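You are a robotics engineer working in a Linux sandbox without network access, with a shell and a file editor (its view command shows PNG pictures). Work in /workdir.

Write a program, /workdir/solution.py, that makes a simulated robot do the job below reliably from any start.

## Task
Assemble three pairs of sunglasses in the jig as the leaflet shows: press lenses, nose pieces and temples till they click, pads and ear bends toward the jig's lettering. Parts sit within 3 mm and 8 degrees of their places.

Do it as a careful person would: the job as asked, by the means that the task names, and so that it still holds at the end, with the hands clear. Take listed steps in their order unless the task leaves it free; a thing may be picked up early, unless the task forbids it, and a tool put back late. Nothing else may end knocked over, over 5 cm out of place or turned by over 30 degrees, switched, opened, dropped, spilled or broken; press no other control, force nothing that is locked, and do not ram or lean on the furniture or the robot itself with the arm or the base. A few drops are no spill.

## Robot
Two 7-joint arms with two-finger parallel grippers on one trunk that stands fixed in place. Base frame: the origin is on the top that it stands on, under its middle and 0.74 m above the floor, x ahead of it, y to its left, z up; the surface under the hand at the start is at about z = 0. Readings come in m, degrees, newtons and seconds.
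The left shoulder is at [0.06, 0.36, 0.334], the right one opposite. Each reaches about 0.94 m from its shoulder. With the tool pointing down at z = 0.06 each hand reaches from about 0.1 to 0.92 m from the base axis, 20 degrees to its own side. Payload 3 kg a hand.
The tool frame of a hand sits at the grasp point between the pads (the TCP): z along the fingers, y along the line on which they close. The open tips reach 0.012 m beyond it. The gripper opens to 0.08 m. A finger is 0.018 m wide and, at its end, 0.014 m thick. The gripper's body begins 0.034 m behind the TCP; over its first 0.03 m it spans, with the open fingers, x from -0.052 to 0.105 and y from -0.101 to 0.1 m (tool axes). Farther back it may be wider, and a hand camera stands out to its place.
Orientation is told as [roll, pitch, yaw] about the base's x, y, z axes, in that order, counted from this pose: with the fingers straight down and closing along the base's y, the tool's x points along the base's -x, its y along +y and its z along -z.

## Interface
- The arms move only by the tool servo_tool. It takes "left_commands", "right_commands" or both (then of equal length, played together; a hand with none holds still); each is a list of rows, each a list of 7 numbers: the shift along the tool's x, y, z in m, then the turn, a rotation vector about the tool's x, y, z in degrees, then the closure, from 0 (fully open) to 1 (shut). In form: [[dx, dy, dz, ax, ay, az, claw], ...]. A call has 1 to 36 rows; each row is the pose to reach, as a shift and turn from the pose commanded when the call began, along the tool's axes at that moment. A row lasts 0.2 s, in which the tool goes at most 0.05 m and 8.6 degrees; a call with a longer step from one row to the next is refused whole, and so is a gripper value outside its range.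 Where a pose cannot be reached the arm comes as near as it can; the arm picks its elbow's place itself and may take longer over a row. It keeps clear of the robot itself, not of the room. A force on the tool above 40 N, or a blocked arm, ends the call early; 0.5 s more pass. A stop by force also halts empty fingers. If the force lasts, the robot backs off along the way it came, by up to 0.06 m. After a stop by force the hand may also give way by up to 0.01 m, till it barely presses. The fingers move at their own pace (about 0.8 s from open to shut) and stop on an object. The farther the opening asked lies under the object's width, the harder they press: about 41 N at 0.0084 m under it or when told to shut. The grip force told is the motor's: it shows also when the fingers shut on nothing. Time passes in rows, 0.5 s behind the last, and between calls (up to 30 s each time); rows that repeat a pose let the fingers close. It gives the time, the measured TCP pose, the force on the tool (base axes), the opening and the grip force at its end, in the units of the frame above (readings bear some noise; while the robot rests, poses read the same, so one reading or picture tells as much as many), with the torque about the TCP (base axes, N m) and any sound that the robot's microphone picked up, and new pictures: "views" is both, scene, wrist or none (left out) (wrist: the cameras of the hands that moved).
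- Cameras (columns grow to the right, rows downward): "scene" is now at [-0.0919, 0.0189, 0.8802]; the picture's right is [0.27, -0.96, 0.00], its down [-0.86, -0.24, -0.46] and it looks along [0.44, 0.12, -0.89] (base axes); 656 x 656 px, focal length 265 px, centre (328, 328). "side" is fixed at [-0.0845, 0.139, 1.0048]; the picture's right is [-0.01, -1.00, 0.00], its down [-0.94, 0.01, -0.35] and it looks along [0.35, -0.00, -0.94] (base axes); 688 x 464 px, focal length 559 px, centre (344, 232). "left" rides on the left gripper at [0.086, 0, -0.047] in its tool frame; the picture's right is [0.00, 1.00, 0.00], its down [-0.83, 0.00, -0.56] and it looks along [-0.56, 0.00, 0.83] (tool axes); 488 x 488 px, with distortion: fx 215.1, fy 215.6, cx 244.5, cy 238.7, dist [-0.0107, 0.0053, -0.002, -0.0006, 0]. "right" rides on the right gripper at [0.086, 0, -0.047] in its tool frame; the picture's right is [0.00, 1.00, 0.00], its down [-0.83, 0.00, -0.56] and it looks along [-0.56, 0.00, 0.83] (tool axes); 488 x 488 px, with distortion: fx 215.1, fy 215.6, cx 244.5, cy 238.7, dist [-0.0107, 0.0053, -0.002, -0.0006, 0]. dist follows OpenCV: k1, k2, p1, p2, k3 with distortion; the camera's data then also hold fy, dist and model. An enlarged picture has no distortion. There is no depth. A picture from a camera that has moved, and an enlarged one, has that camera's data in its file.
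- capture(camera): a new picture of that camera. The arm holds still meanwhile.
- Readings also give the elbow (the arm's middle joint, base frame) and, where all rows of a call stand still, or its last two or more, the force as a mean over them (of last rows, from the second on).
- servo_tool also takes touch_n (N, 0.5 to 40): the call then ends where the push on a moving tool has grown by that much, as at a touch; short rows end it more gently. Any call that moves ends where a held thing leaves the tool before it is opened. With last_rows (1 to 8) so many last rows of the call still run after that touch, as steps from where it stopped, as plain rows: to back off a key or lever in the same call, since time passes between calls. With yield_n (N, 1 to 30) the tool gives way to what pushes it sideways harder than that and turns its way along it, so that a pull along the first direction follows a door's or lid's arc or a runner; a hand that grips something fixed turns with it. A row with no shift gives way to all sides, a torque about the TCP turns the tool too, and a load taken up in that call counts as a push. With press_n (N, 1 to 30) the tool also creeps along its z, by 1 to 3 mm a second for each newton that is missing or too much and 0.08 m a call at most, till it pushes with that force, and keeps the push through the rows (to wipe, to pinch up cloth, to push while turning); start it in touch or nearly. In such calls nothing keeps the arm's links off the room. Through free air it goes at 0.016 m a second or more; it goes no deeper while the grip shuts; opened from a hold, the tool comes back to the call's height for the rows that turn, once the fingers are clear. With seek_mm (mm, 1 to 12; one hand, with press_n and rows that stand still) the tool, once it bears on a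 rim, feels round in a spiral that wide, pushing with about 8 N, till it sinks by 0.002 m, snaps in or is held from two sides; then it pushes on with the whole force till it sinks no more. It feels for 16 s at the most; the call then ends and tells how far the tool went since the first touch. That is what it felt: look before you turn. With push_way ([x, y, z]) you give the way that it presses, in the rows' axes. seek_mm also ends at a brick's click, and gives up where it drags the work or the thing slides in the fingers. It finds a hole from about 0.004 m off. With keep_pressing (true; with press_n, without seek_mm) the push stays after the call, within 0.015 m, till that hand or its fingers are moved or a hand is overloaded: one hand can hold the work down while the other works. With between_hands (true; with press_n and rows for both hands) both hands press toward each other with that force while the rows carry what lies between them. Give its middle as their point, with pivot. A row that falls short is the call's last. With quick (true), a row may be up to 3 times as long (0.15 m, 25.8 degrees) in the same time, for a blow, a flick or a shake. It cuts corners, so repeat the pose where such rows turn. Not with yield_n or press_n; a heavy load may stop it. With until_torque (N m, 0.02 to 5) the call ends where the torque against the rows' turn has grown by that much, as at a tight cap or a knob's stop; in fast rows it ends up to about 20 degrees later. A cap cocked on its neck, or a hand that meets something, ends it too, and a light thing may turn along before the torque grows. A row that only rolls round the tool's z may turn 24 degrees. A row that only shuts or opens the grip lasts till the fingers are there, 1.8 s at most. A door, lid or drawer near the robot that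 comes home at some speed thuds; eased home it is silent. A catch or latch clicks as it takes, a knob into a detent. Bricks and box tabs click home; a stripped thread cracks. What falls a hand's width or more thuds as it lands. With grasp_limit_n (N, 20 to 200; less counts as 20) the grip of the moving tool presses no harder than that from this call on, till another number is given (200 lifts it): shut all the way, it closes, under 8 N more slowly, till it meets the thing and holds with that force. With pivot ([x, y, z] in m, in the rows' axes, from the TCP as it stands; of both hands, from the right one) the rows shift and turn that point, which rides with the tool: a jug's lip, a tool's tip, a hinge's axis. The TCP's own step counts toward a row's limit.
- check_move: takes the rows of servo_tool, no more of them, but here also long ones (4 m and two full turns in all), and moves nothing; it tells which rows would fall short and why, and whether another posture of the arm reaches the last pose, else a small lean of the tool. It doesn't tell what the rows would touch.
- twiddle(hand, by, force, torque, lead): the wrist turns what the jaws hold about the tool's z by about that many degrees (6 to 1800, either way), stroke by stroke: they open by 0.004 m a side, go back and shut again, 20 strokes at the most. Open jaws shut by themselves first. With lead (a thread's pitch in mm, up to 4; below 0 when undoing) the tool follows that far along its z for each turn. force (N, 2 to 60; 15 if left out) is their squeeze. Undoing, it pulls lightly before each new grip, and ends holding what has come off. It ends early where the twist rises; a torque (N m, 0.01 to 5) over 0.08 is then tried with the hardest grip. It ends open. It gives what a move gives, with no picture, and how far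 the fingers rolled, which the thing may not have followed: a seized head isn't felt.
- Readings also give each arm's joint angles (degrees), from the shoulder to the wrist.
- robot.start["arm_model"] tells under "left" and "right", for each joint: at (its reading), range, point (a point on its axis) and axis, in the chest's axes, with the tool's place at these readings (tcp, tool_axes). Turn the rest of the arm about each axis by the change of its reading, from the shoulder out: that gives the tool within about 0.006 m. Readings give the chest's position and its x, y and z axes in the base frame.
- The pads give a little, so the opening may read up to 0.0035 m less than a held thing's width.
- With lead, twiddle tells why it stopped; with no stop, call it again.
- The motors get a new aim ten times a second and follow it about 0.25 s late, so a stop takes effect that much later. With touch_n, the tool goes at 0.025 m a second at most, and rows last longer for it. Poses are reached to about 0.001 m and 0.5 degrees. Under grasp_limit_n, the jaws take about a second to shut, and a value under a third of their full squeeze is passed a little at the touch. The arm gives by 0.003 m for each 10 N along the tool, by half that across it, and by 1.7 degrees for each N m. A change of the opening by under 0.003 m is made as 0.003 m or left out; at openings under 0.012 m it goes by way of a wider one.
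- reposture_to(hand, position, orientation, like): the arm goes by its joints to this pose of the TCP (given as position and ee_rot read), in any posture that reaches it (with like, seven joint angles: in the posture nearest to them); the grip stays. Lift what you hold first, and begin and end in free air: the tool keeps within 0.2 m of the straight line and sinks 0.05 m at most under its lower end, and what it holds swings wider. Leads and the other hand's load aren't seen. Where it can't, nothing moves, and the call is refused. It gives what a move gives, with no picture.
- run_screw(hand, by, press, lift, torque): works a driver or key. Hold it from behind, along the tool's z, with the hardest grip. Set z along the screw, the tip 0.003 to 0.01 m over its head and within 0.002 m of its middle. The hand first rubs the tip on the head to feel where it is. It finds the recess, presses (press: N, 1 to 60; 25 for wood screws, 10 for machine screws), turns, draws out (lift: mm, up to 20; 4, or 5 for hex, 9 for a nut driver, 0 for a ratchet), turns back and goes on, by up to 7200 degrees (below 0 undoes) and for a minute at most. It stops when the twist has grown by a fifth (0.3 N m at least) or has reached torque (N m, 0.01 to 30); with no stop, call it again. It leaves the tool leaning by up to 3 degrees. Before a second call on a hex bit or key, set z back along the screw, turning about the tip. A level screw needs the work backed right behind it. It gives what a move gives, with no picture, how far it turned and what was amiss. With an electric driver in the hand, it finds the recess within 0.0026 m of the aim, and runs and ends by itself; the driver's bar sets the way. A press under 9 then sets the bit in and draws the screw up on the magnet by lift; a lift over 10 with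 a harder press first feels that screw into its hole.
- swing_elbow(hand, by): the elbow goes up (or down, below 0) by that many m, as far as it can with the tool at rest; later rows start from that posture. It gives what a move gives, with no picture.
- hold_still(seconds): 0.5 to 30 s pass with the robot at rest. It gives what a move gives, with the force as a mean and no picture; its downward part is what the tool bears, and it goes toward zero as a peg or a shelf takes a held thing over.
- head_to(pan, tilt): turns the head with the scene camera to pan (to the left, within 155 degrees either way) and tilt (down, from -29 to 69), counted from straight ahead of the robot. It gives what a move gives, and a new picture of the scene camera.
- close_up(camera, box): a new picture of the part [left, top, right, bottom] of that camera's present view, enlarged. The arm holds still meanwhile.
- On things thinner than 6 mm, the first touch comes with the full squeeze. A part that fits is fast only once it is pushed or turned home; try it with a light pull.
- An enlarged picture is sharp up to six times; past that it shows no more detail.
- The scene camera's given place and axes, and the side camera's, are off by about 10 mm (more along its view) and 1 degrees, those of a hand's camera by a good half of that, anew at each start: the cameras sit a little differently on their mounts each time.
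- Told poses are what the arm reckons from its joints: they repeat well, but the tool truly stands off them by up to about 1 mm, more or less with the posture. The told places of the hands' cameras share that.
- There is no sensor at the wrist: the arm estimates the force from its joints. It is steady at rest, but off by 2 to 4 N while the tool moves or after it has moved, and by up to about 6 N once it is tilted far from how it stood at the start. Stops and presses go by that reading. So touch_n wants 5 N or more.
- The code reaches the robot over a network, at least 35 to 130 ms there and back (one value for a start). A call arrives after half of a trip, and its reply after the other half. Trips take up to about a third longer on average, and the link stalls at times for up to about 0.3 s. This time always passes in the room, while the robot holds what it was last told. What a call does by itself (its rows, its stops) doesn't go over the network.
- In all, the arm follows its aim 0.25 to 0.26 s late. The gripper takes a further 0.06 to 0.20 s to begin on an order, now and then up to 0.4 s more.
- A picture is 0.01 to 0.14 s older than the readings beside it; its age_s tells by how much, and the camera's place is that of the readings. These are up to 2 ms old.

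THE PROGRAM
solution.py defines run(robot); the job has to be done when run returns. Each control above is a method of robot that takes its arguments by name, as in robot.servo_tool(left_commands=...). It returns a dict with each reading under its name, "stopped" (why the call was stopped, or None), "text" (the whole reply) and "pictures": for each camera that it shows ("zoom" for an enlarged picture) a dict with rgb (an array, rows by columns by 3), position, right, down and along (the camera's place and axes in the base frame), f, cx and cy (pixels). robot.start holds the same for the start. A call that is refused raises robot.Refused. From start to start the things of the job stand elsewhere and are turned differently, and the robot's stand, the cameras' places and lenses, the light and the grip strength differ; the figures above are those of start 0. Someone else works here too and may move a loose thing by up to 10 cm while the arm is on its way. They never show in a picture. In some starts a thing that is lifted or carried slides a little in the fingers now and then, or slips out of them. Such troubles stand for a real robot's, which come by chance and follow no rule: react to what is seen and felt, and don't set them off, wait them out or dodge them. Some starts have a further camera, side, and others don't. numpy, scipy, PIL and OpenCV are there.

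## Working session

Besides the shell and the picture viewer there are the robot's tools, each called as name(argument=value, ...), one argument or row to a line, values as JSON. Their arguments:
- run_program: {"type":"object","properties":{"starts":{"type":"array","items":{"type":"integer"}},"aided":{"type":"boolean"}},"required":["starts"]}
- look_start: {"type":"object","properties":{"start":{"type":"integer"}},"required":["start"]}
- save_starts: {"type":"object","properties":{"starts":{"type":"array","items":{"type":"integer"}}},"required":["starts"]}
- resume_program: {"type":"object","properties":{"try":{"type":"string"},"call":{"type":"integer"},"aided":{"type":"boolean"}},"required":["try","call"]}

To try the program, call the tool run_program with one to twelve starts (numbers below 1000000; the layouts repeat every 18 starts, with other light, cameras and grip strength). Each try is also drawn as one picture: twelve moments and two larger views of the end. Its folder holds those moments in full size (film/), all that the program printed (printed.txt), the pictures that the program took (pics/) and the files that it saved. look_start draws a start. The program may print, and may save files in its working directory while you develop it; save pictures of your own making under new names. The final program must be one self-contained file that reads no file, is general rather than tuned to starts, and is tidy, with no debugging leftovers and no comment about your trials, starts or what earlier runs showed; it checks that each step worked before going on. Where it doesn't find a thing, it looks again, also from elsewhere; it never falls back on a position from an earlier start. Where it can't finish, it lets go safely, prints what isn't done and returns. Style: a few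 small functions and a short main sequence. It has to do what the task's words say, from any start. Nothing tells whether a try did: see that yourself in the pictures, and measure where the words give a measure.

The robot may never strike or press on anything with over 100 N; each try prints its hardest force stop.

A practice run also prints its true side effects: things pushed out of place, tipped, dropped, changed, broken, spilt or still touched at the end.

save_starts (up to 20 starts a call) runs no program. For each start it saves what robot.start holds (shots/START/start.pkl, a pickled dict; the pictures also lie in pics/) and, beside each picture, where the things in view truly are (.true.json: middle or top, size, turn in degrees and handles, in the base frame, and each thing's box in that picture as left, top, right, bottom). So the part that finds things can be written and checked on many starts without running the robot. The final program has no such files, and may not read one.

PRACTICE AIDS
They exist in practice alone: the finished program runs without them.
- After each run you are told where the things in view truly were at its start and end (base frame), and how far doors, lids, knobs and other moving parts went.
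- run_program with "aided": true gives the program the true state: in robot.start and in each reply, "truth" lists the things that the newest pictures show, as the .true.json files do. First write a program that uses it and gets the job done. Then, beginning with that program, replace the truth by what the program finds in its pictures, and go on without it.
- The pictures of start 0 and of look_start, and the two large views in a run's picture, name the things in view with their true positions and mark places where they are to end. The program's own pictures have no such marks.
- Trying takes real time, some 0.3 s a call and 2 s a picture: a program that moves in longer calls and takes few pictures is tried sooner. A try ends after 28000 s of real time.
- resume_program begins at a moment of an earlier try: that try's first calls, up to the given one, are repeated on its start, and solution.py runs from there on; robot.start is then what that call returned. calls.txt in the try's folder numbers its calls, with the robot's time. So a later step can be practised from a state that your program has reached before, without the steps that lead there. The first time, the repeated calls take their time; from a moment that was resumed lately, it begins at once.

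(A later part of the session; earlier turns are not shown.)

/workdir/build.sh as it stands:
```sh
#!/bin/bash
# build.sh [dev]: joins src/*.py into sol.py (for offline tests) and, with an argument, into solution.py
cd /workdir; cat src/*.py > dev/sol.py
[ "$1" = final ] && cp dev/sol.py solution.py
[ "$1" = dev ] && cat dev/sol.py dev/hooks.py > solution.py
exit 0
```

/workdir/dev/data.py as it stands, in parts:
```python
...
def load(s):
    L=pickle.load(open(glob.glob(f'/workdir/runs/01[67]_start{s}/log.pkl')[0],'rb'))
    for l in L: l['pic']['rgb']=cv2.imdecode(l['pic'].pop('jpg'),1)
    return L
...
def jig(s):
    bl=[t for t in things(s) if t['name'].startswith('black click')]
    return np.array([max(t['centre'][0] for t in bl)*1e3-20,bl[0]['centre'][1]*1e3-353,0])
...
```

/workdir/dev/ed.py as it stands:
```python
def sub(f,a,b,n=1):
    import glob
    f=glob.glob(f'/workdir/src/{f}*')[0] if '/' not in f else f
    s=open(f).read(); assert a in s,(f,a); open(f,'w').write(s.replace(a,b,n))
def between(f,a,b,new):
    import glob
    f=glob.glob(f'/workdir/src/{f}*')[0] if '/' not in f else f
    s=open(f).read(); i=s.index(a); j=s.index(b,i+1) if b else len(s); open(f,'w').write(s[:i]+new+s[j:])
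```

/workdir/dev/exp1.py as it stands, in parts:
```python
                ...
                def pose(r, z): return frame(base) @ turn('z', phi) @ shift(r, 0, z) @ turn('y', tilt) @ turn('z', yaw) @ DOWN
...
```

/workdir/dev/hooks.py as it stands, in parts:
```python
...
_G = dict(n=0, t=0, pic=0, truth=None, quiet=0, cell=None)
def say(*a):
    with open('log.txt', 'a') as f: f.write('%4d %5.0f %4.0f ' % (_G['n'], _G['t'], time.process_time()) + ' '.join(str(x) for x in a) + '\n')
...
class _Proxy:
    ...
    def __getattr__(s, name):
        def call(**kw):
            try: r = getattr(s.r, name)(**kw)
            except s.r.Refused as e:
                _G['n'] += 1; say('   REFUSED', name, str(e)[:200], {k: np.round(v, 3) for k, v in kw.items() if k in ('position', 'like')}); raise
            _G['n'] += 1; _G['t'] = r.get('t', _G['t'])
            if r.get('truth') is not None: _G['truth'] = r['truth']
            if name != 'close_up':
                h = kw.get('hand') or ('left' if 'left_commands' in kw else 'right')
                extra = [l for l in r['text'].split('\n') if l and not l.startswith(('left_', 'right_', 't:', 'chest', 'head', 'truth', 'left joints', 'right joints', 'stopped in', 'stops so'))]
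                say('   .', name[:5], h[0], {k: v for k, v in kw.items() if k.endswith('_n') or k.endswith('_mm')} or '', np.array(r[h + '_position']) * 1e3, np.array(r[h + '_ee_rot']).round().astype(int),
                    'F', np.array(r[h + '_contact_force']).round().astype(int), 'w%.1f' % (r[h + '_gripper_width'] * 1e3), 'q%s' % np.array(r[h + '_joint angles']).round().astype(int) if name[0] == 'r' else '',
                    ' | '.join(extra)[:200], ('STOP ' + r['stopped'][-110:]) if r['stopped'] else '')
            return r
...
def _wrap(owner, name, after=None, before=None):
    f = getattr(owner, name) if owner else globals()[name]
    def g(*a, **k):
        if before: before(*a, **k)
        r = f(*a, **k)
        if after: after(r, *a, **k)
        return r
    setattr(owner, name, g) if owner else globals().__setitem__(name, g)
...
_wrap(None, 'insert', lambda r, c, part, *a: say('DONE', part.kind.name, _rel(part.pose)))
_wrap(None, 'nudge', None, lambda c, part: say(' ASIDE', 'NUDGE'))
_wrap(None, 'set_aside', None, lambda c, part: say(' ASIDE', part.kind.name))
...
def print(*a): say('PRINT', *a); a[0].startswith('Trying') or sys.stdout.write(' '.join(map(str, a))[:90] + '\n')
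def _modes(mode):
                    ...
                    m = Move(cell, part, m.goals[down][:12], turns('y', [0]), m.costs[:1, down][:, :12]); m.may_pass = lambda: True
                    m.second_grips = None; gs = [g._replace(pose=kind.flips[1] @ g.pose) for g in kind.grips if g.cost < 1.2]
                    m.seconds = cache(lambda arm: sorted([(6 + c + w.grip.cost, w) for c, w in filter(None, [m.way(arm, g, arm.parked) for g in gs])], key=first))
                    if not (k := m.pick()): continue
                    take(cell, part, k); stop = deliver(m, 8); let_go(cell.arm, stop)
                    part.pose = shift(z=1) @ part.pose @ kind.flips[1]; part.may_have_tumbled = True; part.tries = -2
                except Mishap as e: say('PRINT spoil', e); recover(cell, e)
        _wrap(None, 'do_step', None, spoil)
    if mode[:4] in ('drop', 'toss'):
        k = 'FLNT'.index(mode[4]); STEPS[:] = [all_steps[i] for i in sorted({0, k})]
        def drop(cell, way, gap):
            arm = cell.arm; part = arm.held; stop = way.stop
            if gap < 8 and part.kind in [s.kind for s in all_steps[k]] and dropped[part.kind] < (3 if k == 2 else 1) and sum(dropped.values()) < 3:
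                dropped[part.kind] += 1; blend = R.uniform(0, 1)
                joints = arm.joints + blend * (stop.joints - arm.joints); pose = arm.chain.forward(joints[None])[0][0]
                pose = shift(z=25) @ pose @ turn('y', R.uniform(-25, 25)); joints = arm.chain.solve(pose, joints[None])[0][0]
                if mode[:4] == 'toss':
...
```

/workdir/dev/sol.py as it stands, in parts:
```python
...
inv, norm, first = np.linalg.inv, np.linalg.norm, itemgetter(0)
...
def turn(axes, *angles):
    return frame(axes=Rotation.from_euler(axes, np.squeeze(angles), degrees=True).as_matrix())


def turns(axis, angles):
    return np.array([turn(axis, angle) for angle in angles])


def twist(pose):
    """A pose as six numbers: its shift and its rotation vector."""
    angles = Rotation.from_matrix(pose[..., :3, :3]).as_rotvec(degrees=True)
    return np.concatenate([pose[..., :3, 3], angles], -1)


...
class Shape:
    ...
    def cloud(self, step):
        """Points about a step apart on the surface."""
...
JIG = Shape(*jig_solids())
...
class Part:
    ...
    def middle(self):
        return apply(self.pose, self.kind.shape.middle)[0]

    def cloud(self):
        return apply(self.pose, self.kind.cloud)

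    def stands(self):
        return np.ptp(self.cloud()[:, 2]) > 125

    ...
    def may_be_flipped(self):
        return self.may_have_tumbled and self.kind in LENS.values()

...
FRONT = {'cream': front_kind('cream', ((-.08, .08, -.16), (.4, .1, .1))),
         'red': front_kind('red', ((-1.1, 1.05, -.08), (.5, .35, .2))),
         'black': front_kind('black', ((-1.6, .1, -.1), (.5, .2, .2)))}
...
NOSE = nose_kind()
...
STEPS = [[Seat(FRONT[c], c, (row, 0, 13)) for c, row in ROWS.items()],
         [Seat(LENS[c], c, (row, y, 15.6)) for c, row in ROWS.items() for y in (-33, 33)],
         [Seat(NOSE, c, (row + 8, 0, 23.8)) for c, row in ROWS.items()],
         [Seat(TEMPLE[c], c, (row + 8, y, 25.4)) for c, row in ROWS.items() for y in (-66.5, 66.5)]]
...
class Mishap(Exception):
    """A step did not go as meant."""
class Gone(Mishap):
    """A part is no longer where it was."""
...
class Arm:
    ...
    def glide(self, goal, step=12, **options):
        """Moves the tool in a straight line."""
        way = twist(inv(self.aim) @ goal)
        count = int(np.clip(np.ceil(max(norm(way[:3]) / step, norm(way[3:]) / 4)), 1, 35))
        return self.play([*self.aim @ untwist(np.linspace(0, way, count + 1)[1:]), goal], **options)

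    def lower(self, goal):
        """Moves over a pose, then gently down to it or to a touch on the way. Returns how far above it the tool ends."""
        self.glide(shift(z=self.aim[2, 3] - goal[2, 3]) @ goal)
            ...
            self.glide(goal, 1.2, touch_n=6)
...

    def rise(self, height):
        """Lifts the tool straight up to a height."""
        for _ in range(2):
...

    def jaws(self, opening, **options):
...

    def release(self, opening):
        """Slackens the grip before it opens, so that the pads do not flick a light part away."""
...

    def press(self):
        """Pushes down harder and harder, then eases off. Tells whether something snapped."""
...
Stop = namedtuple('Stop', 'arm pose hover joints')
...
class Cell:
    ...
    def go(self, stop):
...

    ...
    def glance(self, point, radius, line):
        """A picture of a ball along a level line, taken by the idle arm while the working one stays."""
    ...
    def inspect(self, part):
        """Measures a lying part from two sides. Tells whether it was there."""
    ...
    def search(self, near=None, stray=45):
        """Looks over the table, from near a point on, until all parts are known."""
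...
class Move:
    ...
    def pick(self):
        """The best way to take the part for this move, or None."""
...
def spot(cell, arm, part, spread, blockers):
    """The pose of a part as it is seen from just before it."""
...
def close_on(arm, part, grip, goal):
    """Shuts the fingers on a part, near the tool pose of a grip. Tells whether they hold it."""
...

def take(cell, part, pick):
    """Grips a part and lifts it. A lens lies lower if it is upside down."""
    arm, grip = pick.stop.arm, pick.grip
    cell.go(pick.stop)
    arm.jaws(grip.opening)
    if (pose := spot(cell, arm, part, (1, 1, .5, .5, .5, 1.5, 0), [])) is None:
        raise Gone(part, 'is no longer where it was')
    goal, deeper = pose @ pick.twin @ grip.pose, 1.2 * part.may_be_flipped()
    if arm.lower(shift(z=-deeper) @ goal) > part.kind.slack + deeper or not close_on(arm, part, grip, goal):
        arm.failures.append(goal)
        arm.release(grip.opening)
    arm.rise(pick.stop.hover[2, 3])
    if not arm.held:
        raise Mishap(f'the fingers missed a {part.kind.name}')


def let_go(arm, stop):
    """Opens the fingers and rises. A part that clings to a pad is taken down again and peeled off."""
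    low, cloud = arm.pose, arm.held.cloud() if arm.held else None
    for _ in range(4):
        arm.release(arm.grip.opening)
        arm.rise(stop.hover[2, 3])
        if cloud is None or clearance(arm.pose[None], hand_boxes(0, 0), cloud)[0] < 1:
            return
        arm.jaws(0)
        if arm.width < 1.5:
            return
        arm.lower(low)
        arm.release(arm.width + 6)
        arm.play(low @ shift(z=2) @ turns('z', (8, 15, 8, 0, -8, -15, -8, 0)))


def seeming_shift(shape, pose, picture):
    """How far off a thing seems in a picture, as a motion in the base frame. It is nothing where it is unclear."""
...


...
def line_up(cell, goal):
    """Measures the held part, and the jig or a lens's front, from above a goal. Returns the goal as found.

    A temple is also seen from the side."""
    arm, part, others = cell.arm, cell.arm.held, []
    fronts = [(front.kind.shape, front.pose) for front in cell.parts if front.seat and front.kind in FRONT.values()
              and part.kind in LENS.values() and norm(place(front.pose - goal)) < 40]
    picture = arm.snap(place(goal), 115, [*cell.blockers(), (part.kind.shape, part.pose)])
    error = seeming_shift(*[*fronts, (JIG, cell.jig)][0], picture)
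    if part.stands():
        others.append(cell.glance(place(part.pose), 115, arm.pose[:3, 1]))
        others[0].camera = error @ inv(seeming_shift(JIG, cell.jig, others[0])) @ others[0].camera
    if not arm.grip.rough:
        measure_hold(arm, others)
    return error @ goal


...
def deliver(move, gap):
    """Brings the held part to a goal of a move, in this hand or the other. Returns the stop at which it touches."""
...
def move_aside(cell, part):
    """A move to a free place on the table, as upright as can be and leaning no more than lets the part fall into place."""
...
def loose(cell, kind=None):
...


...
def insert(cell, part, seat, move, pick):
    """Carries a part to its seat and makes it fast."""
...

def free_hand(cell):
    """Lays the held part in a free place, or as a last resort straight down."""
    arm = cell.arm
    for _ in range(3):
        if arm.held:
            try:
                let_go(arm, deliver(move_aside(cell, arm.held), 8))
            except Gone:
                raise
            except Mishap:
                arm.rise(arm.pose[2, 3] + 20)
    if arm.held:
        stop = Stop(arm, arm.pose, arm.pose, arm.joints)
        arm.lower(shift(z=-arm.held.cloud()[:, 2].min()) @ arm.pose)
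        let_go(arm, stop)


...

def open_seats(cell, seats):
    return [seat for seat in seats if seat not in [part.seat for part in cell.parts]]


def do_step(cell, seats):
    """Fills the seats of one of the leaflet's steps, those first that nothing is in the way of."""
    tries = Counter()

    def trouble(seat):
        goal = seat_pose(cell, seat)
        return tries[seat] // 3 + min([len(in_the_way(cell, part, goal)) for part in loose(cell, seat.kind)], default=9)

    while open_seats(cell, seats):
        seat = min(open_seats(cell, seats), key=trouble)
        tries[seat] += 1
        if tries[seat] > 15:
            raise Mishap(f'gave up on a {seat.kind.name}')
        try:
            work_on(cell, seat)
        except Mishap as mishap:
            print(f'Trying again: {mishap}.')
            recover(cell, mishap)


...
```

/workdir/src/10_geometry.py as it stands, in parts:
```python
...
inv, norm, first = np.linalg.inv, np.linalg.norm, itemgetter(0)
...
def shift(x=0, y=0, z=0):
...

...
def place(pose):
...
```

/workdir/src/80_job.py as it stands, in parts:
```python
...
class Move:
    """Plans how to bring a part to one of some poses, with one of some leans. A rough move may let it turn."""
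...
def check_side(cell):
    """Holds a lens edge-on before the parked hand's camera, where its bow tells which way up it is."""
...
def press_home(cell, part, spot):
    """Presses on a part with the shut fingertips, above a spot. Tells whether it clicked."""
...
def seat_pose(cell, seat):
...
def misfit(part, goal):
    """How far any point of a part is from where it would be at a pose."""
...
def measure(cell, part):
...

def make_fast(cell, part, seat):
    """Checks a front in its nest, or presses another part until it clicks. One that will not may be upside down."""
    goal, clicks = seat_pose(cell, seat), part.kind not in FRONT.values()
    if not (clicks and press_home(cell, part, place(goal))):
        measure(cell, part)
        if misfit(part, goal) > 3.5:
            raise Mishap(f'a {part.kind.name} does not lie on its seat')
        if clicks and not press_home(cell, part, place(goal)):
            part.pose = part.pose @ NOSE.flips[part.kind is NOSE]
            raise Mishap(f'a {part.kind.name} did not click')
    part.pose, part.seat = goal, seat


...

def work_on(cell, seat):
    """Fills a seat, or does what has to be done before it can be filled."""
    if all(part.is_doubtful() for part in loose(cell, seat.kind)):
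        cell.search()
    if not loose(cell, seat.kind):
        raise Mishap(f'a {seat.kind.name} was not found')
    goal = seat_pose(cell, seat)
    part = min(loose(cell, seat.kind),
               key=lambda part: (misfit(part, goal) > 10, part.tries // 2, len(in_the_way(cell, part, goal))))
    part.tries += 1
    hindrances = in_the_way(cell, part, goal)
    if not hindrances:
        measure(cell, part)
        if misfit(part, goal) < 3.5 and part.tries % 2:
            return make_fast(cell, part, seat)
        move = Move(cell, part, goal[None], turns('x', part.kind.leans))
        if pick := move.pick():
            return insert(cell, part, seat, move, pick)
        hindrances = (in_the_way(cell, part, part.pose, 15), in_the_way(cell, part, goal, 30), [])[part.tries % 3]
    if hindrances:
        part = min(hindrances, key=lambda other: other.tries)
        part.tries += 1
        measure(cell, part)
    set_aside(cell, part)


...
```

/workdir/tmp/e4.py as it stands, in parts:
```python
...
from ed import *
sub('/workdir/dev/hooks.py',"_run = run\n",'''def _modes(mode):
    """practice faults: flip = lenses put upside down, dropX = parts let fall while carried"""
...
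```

```bash
cd /workdir && python - <<'E'
import sys; sys.path.insert(0,'dev')
from ed import *
between('80','def take(cell, part, pick):','def let_go(','''def grasp(cell, part, pick):
    """Goes to a part and grips it. A lens lies lower if it is upside down."""
    arm, grip = pick.stop.arm, pick.grip
    cell.go(pick.stop)
    arm.jaws(grip.opening)
    if (pose := spot(cell, arm, part, (1, 1, .5, .5, .5, 1.5, 0), [])) is None:
        raise Gone(part, 'is no longer where it was')
    goal, deeper = pose @ pick.twin @ grip.pose, 1.2 * part.may_be_flipped()
    if arm.lower(shift(z=-deeper) @ goal) > part.kind.slack + deeper or not close_on(arm, part, grip, goal):
        arm.failures.append(goal)
        arm.release(grip.opening)
        arm.rise(pick.stop.hover[2, 3])
        raise Mishap(f'the fingers missed a {part.kind.name}')


def take(cell, part, pick):
    grasp(cell, part, pick)
    cell.arm.rise(pick.stop.hover[2, 3])


''')
sub('80','''    if part.stands():
        others.append(cell.glance(place(part.pose), 115, arm.pose[:3, 1]))
        others[0].camera = error @ inv(seeming_shift(JIG, cell.jig, others[0])) @ others[0].camera
''','''    if part.stands():
        with suppress(Mishap):
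            others.append(cell.glance(place(part.pose), 115, arm.pose[:3, 1]))
            others[0].camera = error @ inv(seeming_shift(JIG, cell.jig, others[0])) @ others[0].camera
''')
between('80','def free_hand(cell):','def open_seats(','''def free_hand(cell, at_once):
    """Lays the held part in a free place, or as a last resort straight down."""
    arm = cell.arm
    if at_once:
        stop = Stop(arm, arm.pose, arm.pose, arm.joints)
        arm.lower(shift(z=-arm.held.cloud()[:, 2].min()) @ arm.pose)
    else:
        stop = deliver(move_aside(cell, arm.held), 8)
    let_go(arm, stop)


def recover(cell, mishap):
    """Frees the hand after a mishap, and looks for a part that has gone."""
    for attempt in range(8):
        try:
            cell.arm.rise(cell.arm.pose[2, 3] + 20)
            if cell.arm.held:
                free_hand(cell, attempt > 2)
            break
        except Mishap as further:
            mishap = further
    if isinstance(mishap, Gone):
        cell.parts.remove(mishap.part)
        with suppress(Mishap):
            cell.search(mishap.part.middle())


''')
sub('80','''        tries[seat] += 1
        if tries[seat] > 15:''','''        tries[seat] += 1 if loose(cell, seat.kind) else 6
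        if tries[seat] > 24:''')
E
sed -n 1,86p src/10_geometry.py; sed -n 1,243p src/30_vision.py
```

```text
"""Assemble three pairs of sunglasses in the jig.

Lengths are in mm, angles in degrees, and poses are 4x4 matrices in the base frame.
"""
from collections import Counter, namedtuple
from contextlib import suppress
from dataclasses import dataclass
from functools import cache
from itertools import islice, product
from operator import itemgetter

import cv2
import numpy as np
from scipy import fft
from scipy.optimize import least_squares
from scipy.spatial import ConvexHull, KDTree
from scipy.spatial.transform import Rotation

inv, norm, first = np.linalg.inv, np.linalg.norm, itemgetter(0)
rng = np.random.default_rng(0)


# ---------------------------------------------------------------- poses

def frame(place=(0, 0, 0), axes=np.eye(3)):
    pose = np.zeros(np.shape(place)[:-1] + (4, 4))
    pose[..., :3, :3], pose[..., :3, 3], pose[..., 3, 3] = axes, place, 1
    return pose


def shift(x=0, y=0, z=0):
    return frame((x, y, z))


def turn(axes, *angles):
    return frame(axes=Rotation.from_euler(axes, np.squeeze(angles), degrees=True).as_matrix())


def turns(axis, angles):
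    return np.array([turn(axis, angle) for angle in angles])


def twist(pose):
    """A pose as six numbers: its shift and its rotation vector."""
    angles = Rotation.from_matrix(pose[..., :3, :3]).as_rotvec(degrees=True)
    return np.concatenate([pose[..., :3, 3], angles], -1)


def untwist(six):
    six = np.array(six, float)
    return frame(six[..., :3], Rotation.from_rotvec(six[..., 3:], degrees=True).as_matrix())


def apply(pose, points):
    return np.atleast_2d(points) @ np.swapaxes(pose[..., :3, :3], -1, -2) + pose[..., None, :3, 3]


def unit(vectors):
    return vectors / (norm(vectors, axis=-1, keepdims=True) + 1e-12)


def place(pose):
    return pose[..., :3, 3]


def angle(a, b):
    return np.degrees(np.arccos(np.clip(unit(a) @ unit(b), -1, 1)))


def lowest(poses, points):
    return (poses[..., 2, :3] @ points.T).min(-1) + poses[..., 2, 3]


def level(pose, height):
    """A pose with its tilt taken out, at a height."""
    return shift(*place(pose)[:2], height) @ turn('z', np.degrees(np.arctan2(pose[1, 0], pose[0, 0])))


def roll_pitch_yaw(pose):
    (ahead, _, _), (_, cosine, sine), (drop, _, _) = (inv(level(pose, 0)) @ pose)[:3, :3]
    return np.degrees(np.arctan2((-sine, -drop, pose[1, 0]), (cosine, ahead, pose[0, 0])))


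UP, DOWN = np.array([0, 0, 1]), turn('y', 180)


# ---------------------------------------------------------------- vision

TRAITS = np.array([[1 / 3, 1, 0], [1 / 3, -1, -1], [1 / 3, 0, 1]], np.float32)


class Picture:
    """An image, its pinhole camera, the colour it gives to grey, and the (shape, pose) pairs in its way."""

    def __init__(self, image, camera, focal, centre, grey=160, blockers=()):
        self.image, self.camera, self.focal, self.centre = image, camera, focal, centre
        self.grey, self.blockers = grey, blockers

    def project(self, points):
        local = (points - place(self.camera)) @ self.camera[:3, :3]
        return local[..., :2] / np.maximum(local[..., 2:], 1) * self.focal + self.centre

    def shows(self, points):
        pixels = self.project(points)
        seen = ((pixels > 3) & (pixels < np.array(self.image.shape[1::-1]) - 4)).all(1)
        for shape, pose in self.blockers:
            seen &= ~shape.hides(apply(inv(pose), points), place(inv(pose) @ self.camera))
        return seen

    def around(self, point, radius, grain):
        """The part round a point, turned to face it and resampled to a grain in mm a pixel."""
        sight = point - place(self.camera)
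        right = unit(np.cross(self.camera[:3, 1], sight))
        axes = np.c_[right, np.cross(unit(sight), right), unit(sight)]
        return self.warped(axes, norm(sight) / grain, np.full(2, radius / grain), np.full(2, int(2 * radius / grain)))

    def warped(self, axes, focal, centre, size):
        """The view from the same place with other axes and another lens."""
        def lens(f, c):
            return np.array([[f, 0, c[0]], [0, f, c[1]], [0, 0, 1]])
        fine = int(np.clip(np.ceil(self.focal / focal), 1, 6))
        mapping = lens(focal * fine, (centre + .5) * fine - .5) @ axes.T @ self.camera[:3, :3]
        image = cv2.warpPerspective(self.image, mapping @ inv(lens(self.focal, self.centre)), tuple(size * fine),
                                    flags=cv2.INTER_LINEAR, borderMode=cv2.BORDER_REPLICATE)
        image = cv2.resize(image, tuple(size), interpolation=cv2.INTER_AREA)
        return Picture(image, frame(place(self.camera), axes), focal, centre, self.grey)

    def from_above(self, point, size, grain):
        """A map of the level square round a point, in which things keep their size wherever they lie."""
        sight = (point - place(self.camera)) @ DOWN[:3, :3] / grain
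        return self.warped(DOWN[:3, :3], sight[2], size / 2 - sight[:2], np.full(2, size))

    def tones(self):
        return cv2.GaussianBlur(np.sqrt(self.image.astype(np.float32)), (0, 0), 0.9)

    def edge_field(self):
        """For each pixel a complex number: how surely an edge runs there, at twice the angle of its normal."""
        tones = self.tones()
        slope = cv2.Sobel(tones, cv2.CV_32F, 1, 0, scale=1 / 8) + 1j * cv2.Sobel(tones, cv2.CV_32F, 0, 1, scale=1 / 8)
        field = (slope ** 2).sum(2)
        strength = np.sqrt(np.abs(field))
        return field / (strength + 1e-6) / (strength + 0.3)


def sample(image, pixels):
    rows, columns = (np.clip(pixels[..., k] + .5, 0, image.shape[1 - k] - 1).astype(int) for k in (1, 0))
    return image[rows, columns]


def seen_outline(shape, pose, picture, count):
    points, along = shape.outline(place(inv(pose) @ picture.camera), count)
    seen = picture.shows(apply(pose, points))
    return points[seen], along[seen]


def edge_pixels(picture, poses, points, along):
    """Where edge points fall in the picture, and their normals there as complex numbers."""
    pixels = picture.project(apply(poses, points))
    tangent = (picture.project(apply(poses, points + along / 10)) - pixels) @ (1, 1j)
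    return pixels, 1j * tangent / (np.abs(tangent) + 1e-9)


def doubt(pose, picture, spread):
    """The covariance of a pose from its spread along and about its axes, and along the line of sight."""
    sight = np.r_[unit(place(inv(pose) @ picture.camera)), 0, 0, 0] * spread[6]
    return np.diag(np.square(spread[:6])) + np.outer(sight, sight)


def climb(shape, guess, pictures, spread, grains, pivot):
    """Improves a rough pose by drawing many round it and following those that best lie on edges."""
    centred = guess @ pivot
    mean, scatter = np.zeros(6), doubt(centred, pictures[0], spread)
    prior, margin = inv(scatter), 2.5 * np.trace(scatter[:3, :3]) ** .5
    pose = guess
    for grain in grains:
        views = []
        for picture in pictures:
            patch = picture.around(apply(pose, shape.middle)[0], 1.1 * shape.radius + margin, grain)
            views.append((patch, patch.edge_field(), seen_outline(shape, pose, picture, 200)))
        for _ in range(4):
            steps = rng.multivariate_normal(mean, scatter, 200)
            poses = centred @ untwist(steps) @ inv(pivot)
            scores = -0.002 * (steps @ prior * steps).sum(1)
            for patch, field, outline in views:
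                pixels, normals = edge_pixels(patch, poses, *outline)
                scores += (sample(field, pixels) * normals.conj() ** 2).real.sum(1) / 150 / len(views)
            best = steps[np.argsort(-scores)[:16]]
            mean, scatter = best.mean(0), 0.7 * np.cov(best.T) + 0.3 * scatter
        pose = centred @ untwist(mean) @ inv(pivot)
    return pose


def nearest_edges(tones, pixels, normals, reach):
    """Along each normal, the distance to the likeliest edge within about reach pixels, and a weight for it."""
    steps = np.arange(-2 * reach - 2, 2 * reach + 2.1, .5)
    line = (pixels @ (1, 1j))[:, None] + normals[:, None] * steps
    values = cv2.remap(tones, line.real.astype(np.float32), line.imag.astype(np.float32), cv2.INTER_CUBIC,
                       borderMode=cv2.BORDER_REPLICATE)
    slope = norm(values[:, 2:] - values[:, :-2], axis=2)
    before, here, after, steps = slope[:, :-2], slope[:, 1:-1], slope[:, 2:], steps[2:-2]
    merit = (here >= before) * (here > after) * np.minimum(here, .6) * np.exp(-(steps / reach) ** 2 / 2)
    best = np.arange(len(merit)), merit.argmax(1)
    nudge = (before - after)[best] / np.minimum((before - 2 * here + after)[best], -1e-9) / 4
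    return steps[best[1]] + np.clip(nudge, -.5, .5), np.clip((merit[best] - .06) / .3, 0, 1)


def polish(shape, guess, pictures, spread, grain, pivot=np.eye(4)):
    """Fits the shape's edges to the nearest edges in the pictures."""
    centred = guess @ pivot
    patches = [picture.around(apply(guess, shape.middle)[0], 1.15 * shape.radius + 5, grain) for picture in pictures]
    tones = [patch.tones() for patch in patches]
    step, prior = np.zeros(6), 3 * inv(doubt(centred, pictures[0], spread))
    for reach in (3, 2.5, 2, 1.5, 1.5):
        poses = centred @ untwist(step + np.eye(7, 6, -1) / 100) @ inv(pivot)
        table = np.zeros((0, 8))
        for picture, patch, tone in zip(pictures, patches, tones):
            pixels, normals = edge_pixels(patch, poses, *seen_outline(shape, poses[0], picture, 400))
            if normals.size:
                slopes = ((pixels[1:] - pixels[0]) @ (1, 1j) * normals[0].conj()).real * 100
                table = np.vstack([table, np.column_stack([*slopes, *nearest_edges(tone, pixels[0], normals[0], reach)])])
        slopes, gaps, weights, change = table[:, :6], table[:, 6], table[:, 7], np.zeros(6)
        for _ in range(6):
            trust = weights / (1 + (2 * (gaps - slopes @ change) / reach) ** 2)
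            change = np.linalg.solve(slopes.T * trust @ slopes + prior, slopes.T * trust @ gaps - prior @ step)
        step += change
    return centred @ untwist(step) @ inv(pivot)


def fit(shape, guess, pictures, spread, grain, pivot=None):
    """The pose near a guess that suits the pictures best.

    The spread counts in the frame of a pivot, or else at the shape's middle along the base's axes."""
    pivot = frame(shape.middle, guess[:3, :3].T) if pivot is None else pivot
    rough = climb(shape, guess, pictures, spread, (4 * grain, 2.5 * grain, 1.5 * grain), pivot)
    return polish(shape, rough, pictures, spread, grain, pivot)


def support(shape, pose, picture, grain):
    """From 0 to 1, how well the picture shows the shape's edges on all of its sides."""
    patch = picture.around(apply(pose, shape.middle)[0], 1.15 * shape.radius + 5, grain)
    pixels, normals = edge_pixels(patch, pose, *seen_outline(shape, pose, picture, 400))
    if len(pixels) < 30:
        return 0
    gaps, weights = nearest_edges(patch.tones(), pixels, normals, 1.5)
    found = weights / (1 + gaps ** 2) * (np.cos(np.angle(sample(patch.edge_field(), pixels) / normals ** 2)) > .6)
    outward = normals * np.sign(((pixels - patch.centre) @ (1, 1j) / normals).real)
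    sides = (np.angle(outward) / np.pi * 3 + 3).astype(int) % 6
    counts = np.bincount(sides)
    return np.exp(np.average(np.log(np.bincount(sides, found) / (counts + 1e-9) + .02), weights=np.minimum(counts, 12)))


def solve_mount(jig, jig_views, finger_views):
    """The error in a camera's told place, and the jig's pose, from (told camera, fitted pose) pairs."""
    def gaps(view, pose, mount, marks):
        camera, seen = view
        a, b = apply(inv(camera) @ seen, marks), apply(inv(camera @ mount) @ pose, marks)
        return ((a[:, :2] / a[:, 2:] - b[:, :2] / b[:, 2:]) * a[:, 2:]).ravel()

    def residuals(x):
        mount, pose = untwist(x[:6]), jig @ untwist([*x[6:9], 0, 0, x[9]])
        pads = np.vstack([rectangle(0, 0, z, 9, 25) for z in (-5, 12)])
        return np.concatenate([*[gaps(view, pose, mount, rectangle(0, 0, 10, 110, 90)) for view in jig_views],
                               *[4 * gaps(view, np.eye(4), mount, pads) for view in finger_views],
                               x[:6] * np.repeat([.03, .3], 3)])

    x = least_squares(residuals, np.zeros(10), loss='soft_l1', f_scale=.4).x
    return untwist(x[:6]), jig @ untwist([*x[6:9], 0, 0, x[9]])


def skin_colours(shape, pose, picture, count=150):
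    points = apply(pose, shape.skin(place(inv(pose) @ picture.camera), count))
    return sample(picture.image, picture.project(points[picture.shows(points)]))


def traits(colours, grey):
    """The logarithms of brightness, redness and blueness."""
    return np.log(colours / grey + .03).astype(np.float32) @ TRAITS


def likeness(colours, grey, tint):
    """How well colours suit a tint, which is a mean and a spread of their traits."""
    return np.exp(-(((traits(colours, grey) - tint[0]) / tint[1]) ** 2).sum(-1) / 2).astype(np.float32)


def silhouette(picture, tint):
    """A picture of only those patches that have a tint's hue, without the edges that show through them."""
    found = traits(cv2.GaussianBlur(picture.image, (0, 0), .7), picture.grey)
    hue = found @ (0, 1, 1j) / complex(*tint[0][1:])
    share = np.clip([3 * hue.real - .6, 2 - np.abs(np.angle(hue)) / .45, 3 + 4 * (tint[0][0] - found[..., 0])], 0, 1).prod(0)
    image = 160 * np.exp(share[..., None] * (tint[0] @ inv(TRAITS)))
    return Picture(image.astype(np.uint8), picture.camera, picture.focal, picture.centre, 160, picture.blockers)


def bow(picture, pose, half_width):
    """The thickness of a thin thing seen along a pose's x, and how far its middle bows toward the pose's -z."""
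    across, up = np.meshgrid(np.linspace(-1, 1, 25), np.arange(-9, 9.1, .25))
    tones = sample(picture.tones(), picture.project(apply(pose, np.stack([0 * up, across * half_width, up], -1))))
    cover = np.clip(norm(tones - np.linspace(tones[0], tones[-1], len(tones)), axis=2) / 2 - .4, 1e-6, 1)
    return cover.sum(0).mean() / 4, np.polyfit(across[0], (cover * up).sum(0) / cover.sum(0), 2)[0]


def correlate(spectrum, pixels, values):
    """The mean of a map times the values at some pixels, for every shift of those pixels."""
    template = np.zeros(spectrum.shape, np.complex64)
    columns, rows = np.round(pixels - len(spectrum) / 2).astype(int).T
    np.add.at(template, (rows, columns), values / len(pixels))
    return spectrum * fft.fft2(template).conj()


def matches(shape, tint, attitudes, picture, point, reach, grain):
    """Rough poses within reach of a point, from the best match of outline and colour on."""
    size = fft.next_fast_len(int(2 * (reach + 1.3 * shape.radius) / grain))
    view = picture.from_above(point, size, grain)
    edges = fft.fft2(view.edge_field().astype(np.complex64))
    colour = fft.fft2(likeness(view.image, picture.grey, tint))
    surround = correlate(colour, view.project(oval(*point, shape.radius, shape.radius)), -.4)
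    poses, scores = frame(point) @ np.array(attitudes) @ shift(*-shape.middle), []
    for pose in poses:
        eye = place(inv(pose) @ view.camera)
        pixels, normals = edge_pixels(view, pose, *shape.outline(eye, int(12 * shape.radius / grain)))
        inside = correlate(colour, view.project(apply(pose, shape.skin(eye, 100))), .6)
        scores.append(fft.ifft2(correlate(edges, pixels, normals ** 2) + inside + surround).real)
    best, choice = np.max(scores, 0), np.argmax(scores, 0)
    rows, columns = np.nonzero(best == cv2.dilate(best, np.ones((9, 9))))
    offsets = np.c_[size / 2 - columns, rows - size / 2, 0 * rows] * grain
    return [frame(offsets[k]) @ poses[choice[rows[k], columns[k]]] for k in np.argsort(-best[rows, columns])
            if np.abs(offsets[k]).max() <= reach]
```

```bash
cd /workdir && python - <<'E'
import sys; sys.path.insert(0,'dev')
from ed import *
between('80','def make_fast(cell, part, seat):','def work_on(','''def straighten(cell, part, goal):
    """Turns a nose piece on its peg if the press has left it askew."""
    for _ in range(3):
        with suppress(Mishap):
            if not cell.inspect(part) or abs(twist(inv(goal) @ part.pose)[5]) < 4:
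                return
            if pick := Move(cell, part, goal[None], turns('x', [0])).pick():
                grasp(cell, part, pick)
                arm, arm.held = cell.arm, None
                arm.glide(goal @ arm.grip.pose, 1)
                let_go(arm, pick.stop)


def settle(cell, part, seat):
    part.pose, part.seat = seat_pose(cell, seat), seat
    if part.kind is NOSE:
        straighten(cell, part, part.pose)
        part.pose = seat_pose(cell, seat)


def make_fast(cell, part, seat):
    """Checks a front in its nest, or presses another part until it clicks. One that will not may be upside down."""
    goal, clicks = seat_pose(cell, seat), part.kind not in FRONT.values()
    if not (clicks and press_home(cell, part, place(goal))):
        measure(cell, part)
        if misfit(part, goal) > 3.5:
            raise Mishap(f'a {part.kind.name} does not lie on its seat')
        if clicks and not press_home(cell, part, place(goal)):
            part.pose = part.pose @ NOSE.flips[part.kind is NOSE]
            raise Mishap(f'a {part.kind.name} did not click')
    settle(cell, part, seat)


def insert(cell, part, seat, move, pick):
    """Carries a part to its seat and makes it fast."""
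    take(cell, part, pick)
    if part.may_be_flipped():
        check_side(cell)
    stop, arm = deliver(move, part.kind.gap), cell.arm
    if part.stands() and not arm.press():
        arm.rise(stop.hover[2, 3])
        raise Mishap(f'a {part.kind.name} did not click')
    let_go(arm, stop)
    if arm.snapped and part.kind not in FRONT.values():
        settle(cell, part, seat)
    else:
        make_fast(cell, part, seat)


''')
sub('/workdir/dev/hooks.py','''            _G['n'] += 1; _G['t'] = r.get('t', _G['t'])
''','''            _G['n'] += 1; _G['t'] = r.get('t', _G['t'])
            if _G['t'] > 3600: raise RuntimeError('dev time cap')
''')
sub('/workdir/dev/hooks.py','''    if mode[:4] in ('drop', 'toss'):''','''    if mode == 'skew':
        STEPS[:] = [all_steps[0], all_steps[2]]; skews = [12, -10, 7]; up = line_up; old_misfit = misfit
        def skewed(cell, goal):
            g = up(cell, goal)
            return g @ turn('z', skews[int(round((goal[0, 3] - cell.jig[0, 3] + 64) / 72))]) if cell.arm.held.kind is NOSE and not cell.arm.grip.rough and abs(goal[1, 3] - cell.jig[1, 3]) < 5 else g
        globals()['line_up'] = skewed
    if mode[:4] in ('drop', 'toss'):''')
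sub('/workdir/dev/hooks.py','''_wrap(None, 'nudge',''','''_wrap(Cell, 'inspect', lambda r, c, p: p.seat and say(' YAW', r, twist(inv(seat_pose(c, p.seat)) @ p.pose), [t['turned'] for t in _G['truth'] or [] if 'nose' in t['name'] and norm(np.array(t['centre']) * 1e3 - p.middle()) < 15]))
_wrap(None, 'nudge',''')
E
./build.sh dev; python -c "
import sys; sys.path.insert(0,'dev')
from tools import *
P=pickle.load(open('runs/033_start37/p/280.pkl','rb')); print(P['truth'][:2])"; grep -n "twist(inv(stop.pose)" src/80_job.py
```

```text
[{'name': 'black sunglass front', 'centre': [0.437, 0.02, 0.019], 'size': [0.143, 0.046, 0.012], 'yaw': -90.0, 'tilt': 0, 'foot_top_z': [0.013, 0.025]}, {'name': 'red sunglass front', 'centre': [0.365, 0.02, 0.019], 'size': [0.143, 0.053, 0.012], 'yaw': -90.0, 'tilt': 0, 'foot_top_z': [0.013, 0.025]}]
242:        if np.abs(twist(inv(stop.pose) @ ABOVE @ pose)).max() > 8:
```

```bash
cd /workdir && sed -i "s/t\['turned'\] for t/t['yaw'] for t/" dev/hooks.py && cat > tmp/modes.txt <<'E'
36 skew
38 skew
42 skew
37 dropT
39 dropT
40 tossL
44 tossF
45 tossF
E
./build.sh dev; python -m pyflakes solution.py 2>/dev/null | head
```

```text
(no output)
```

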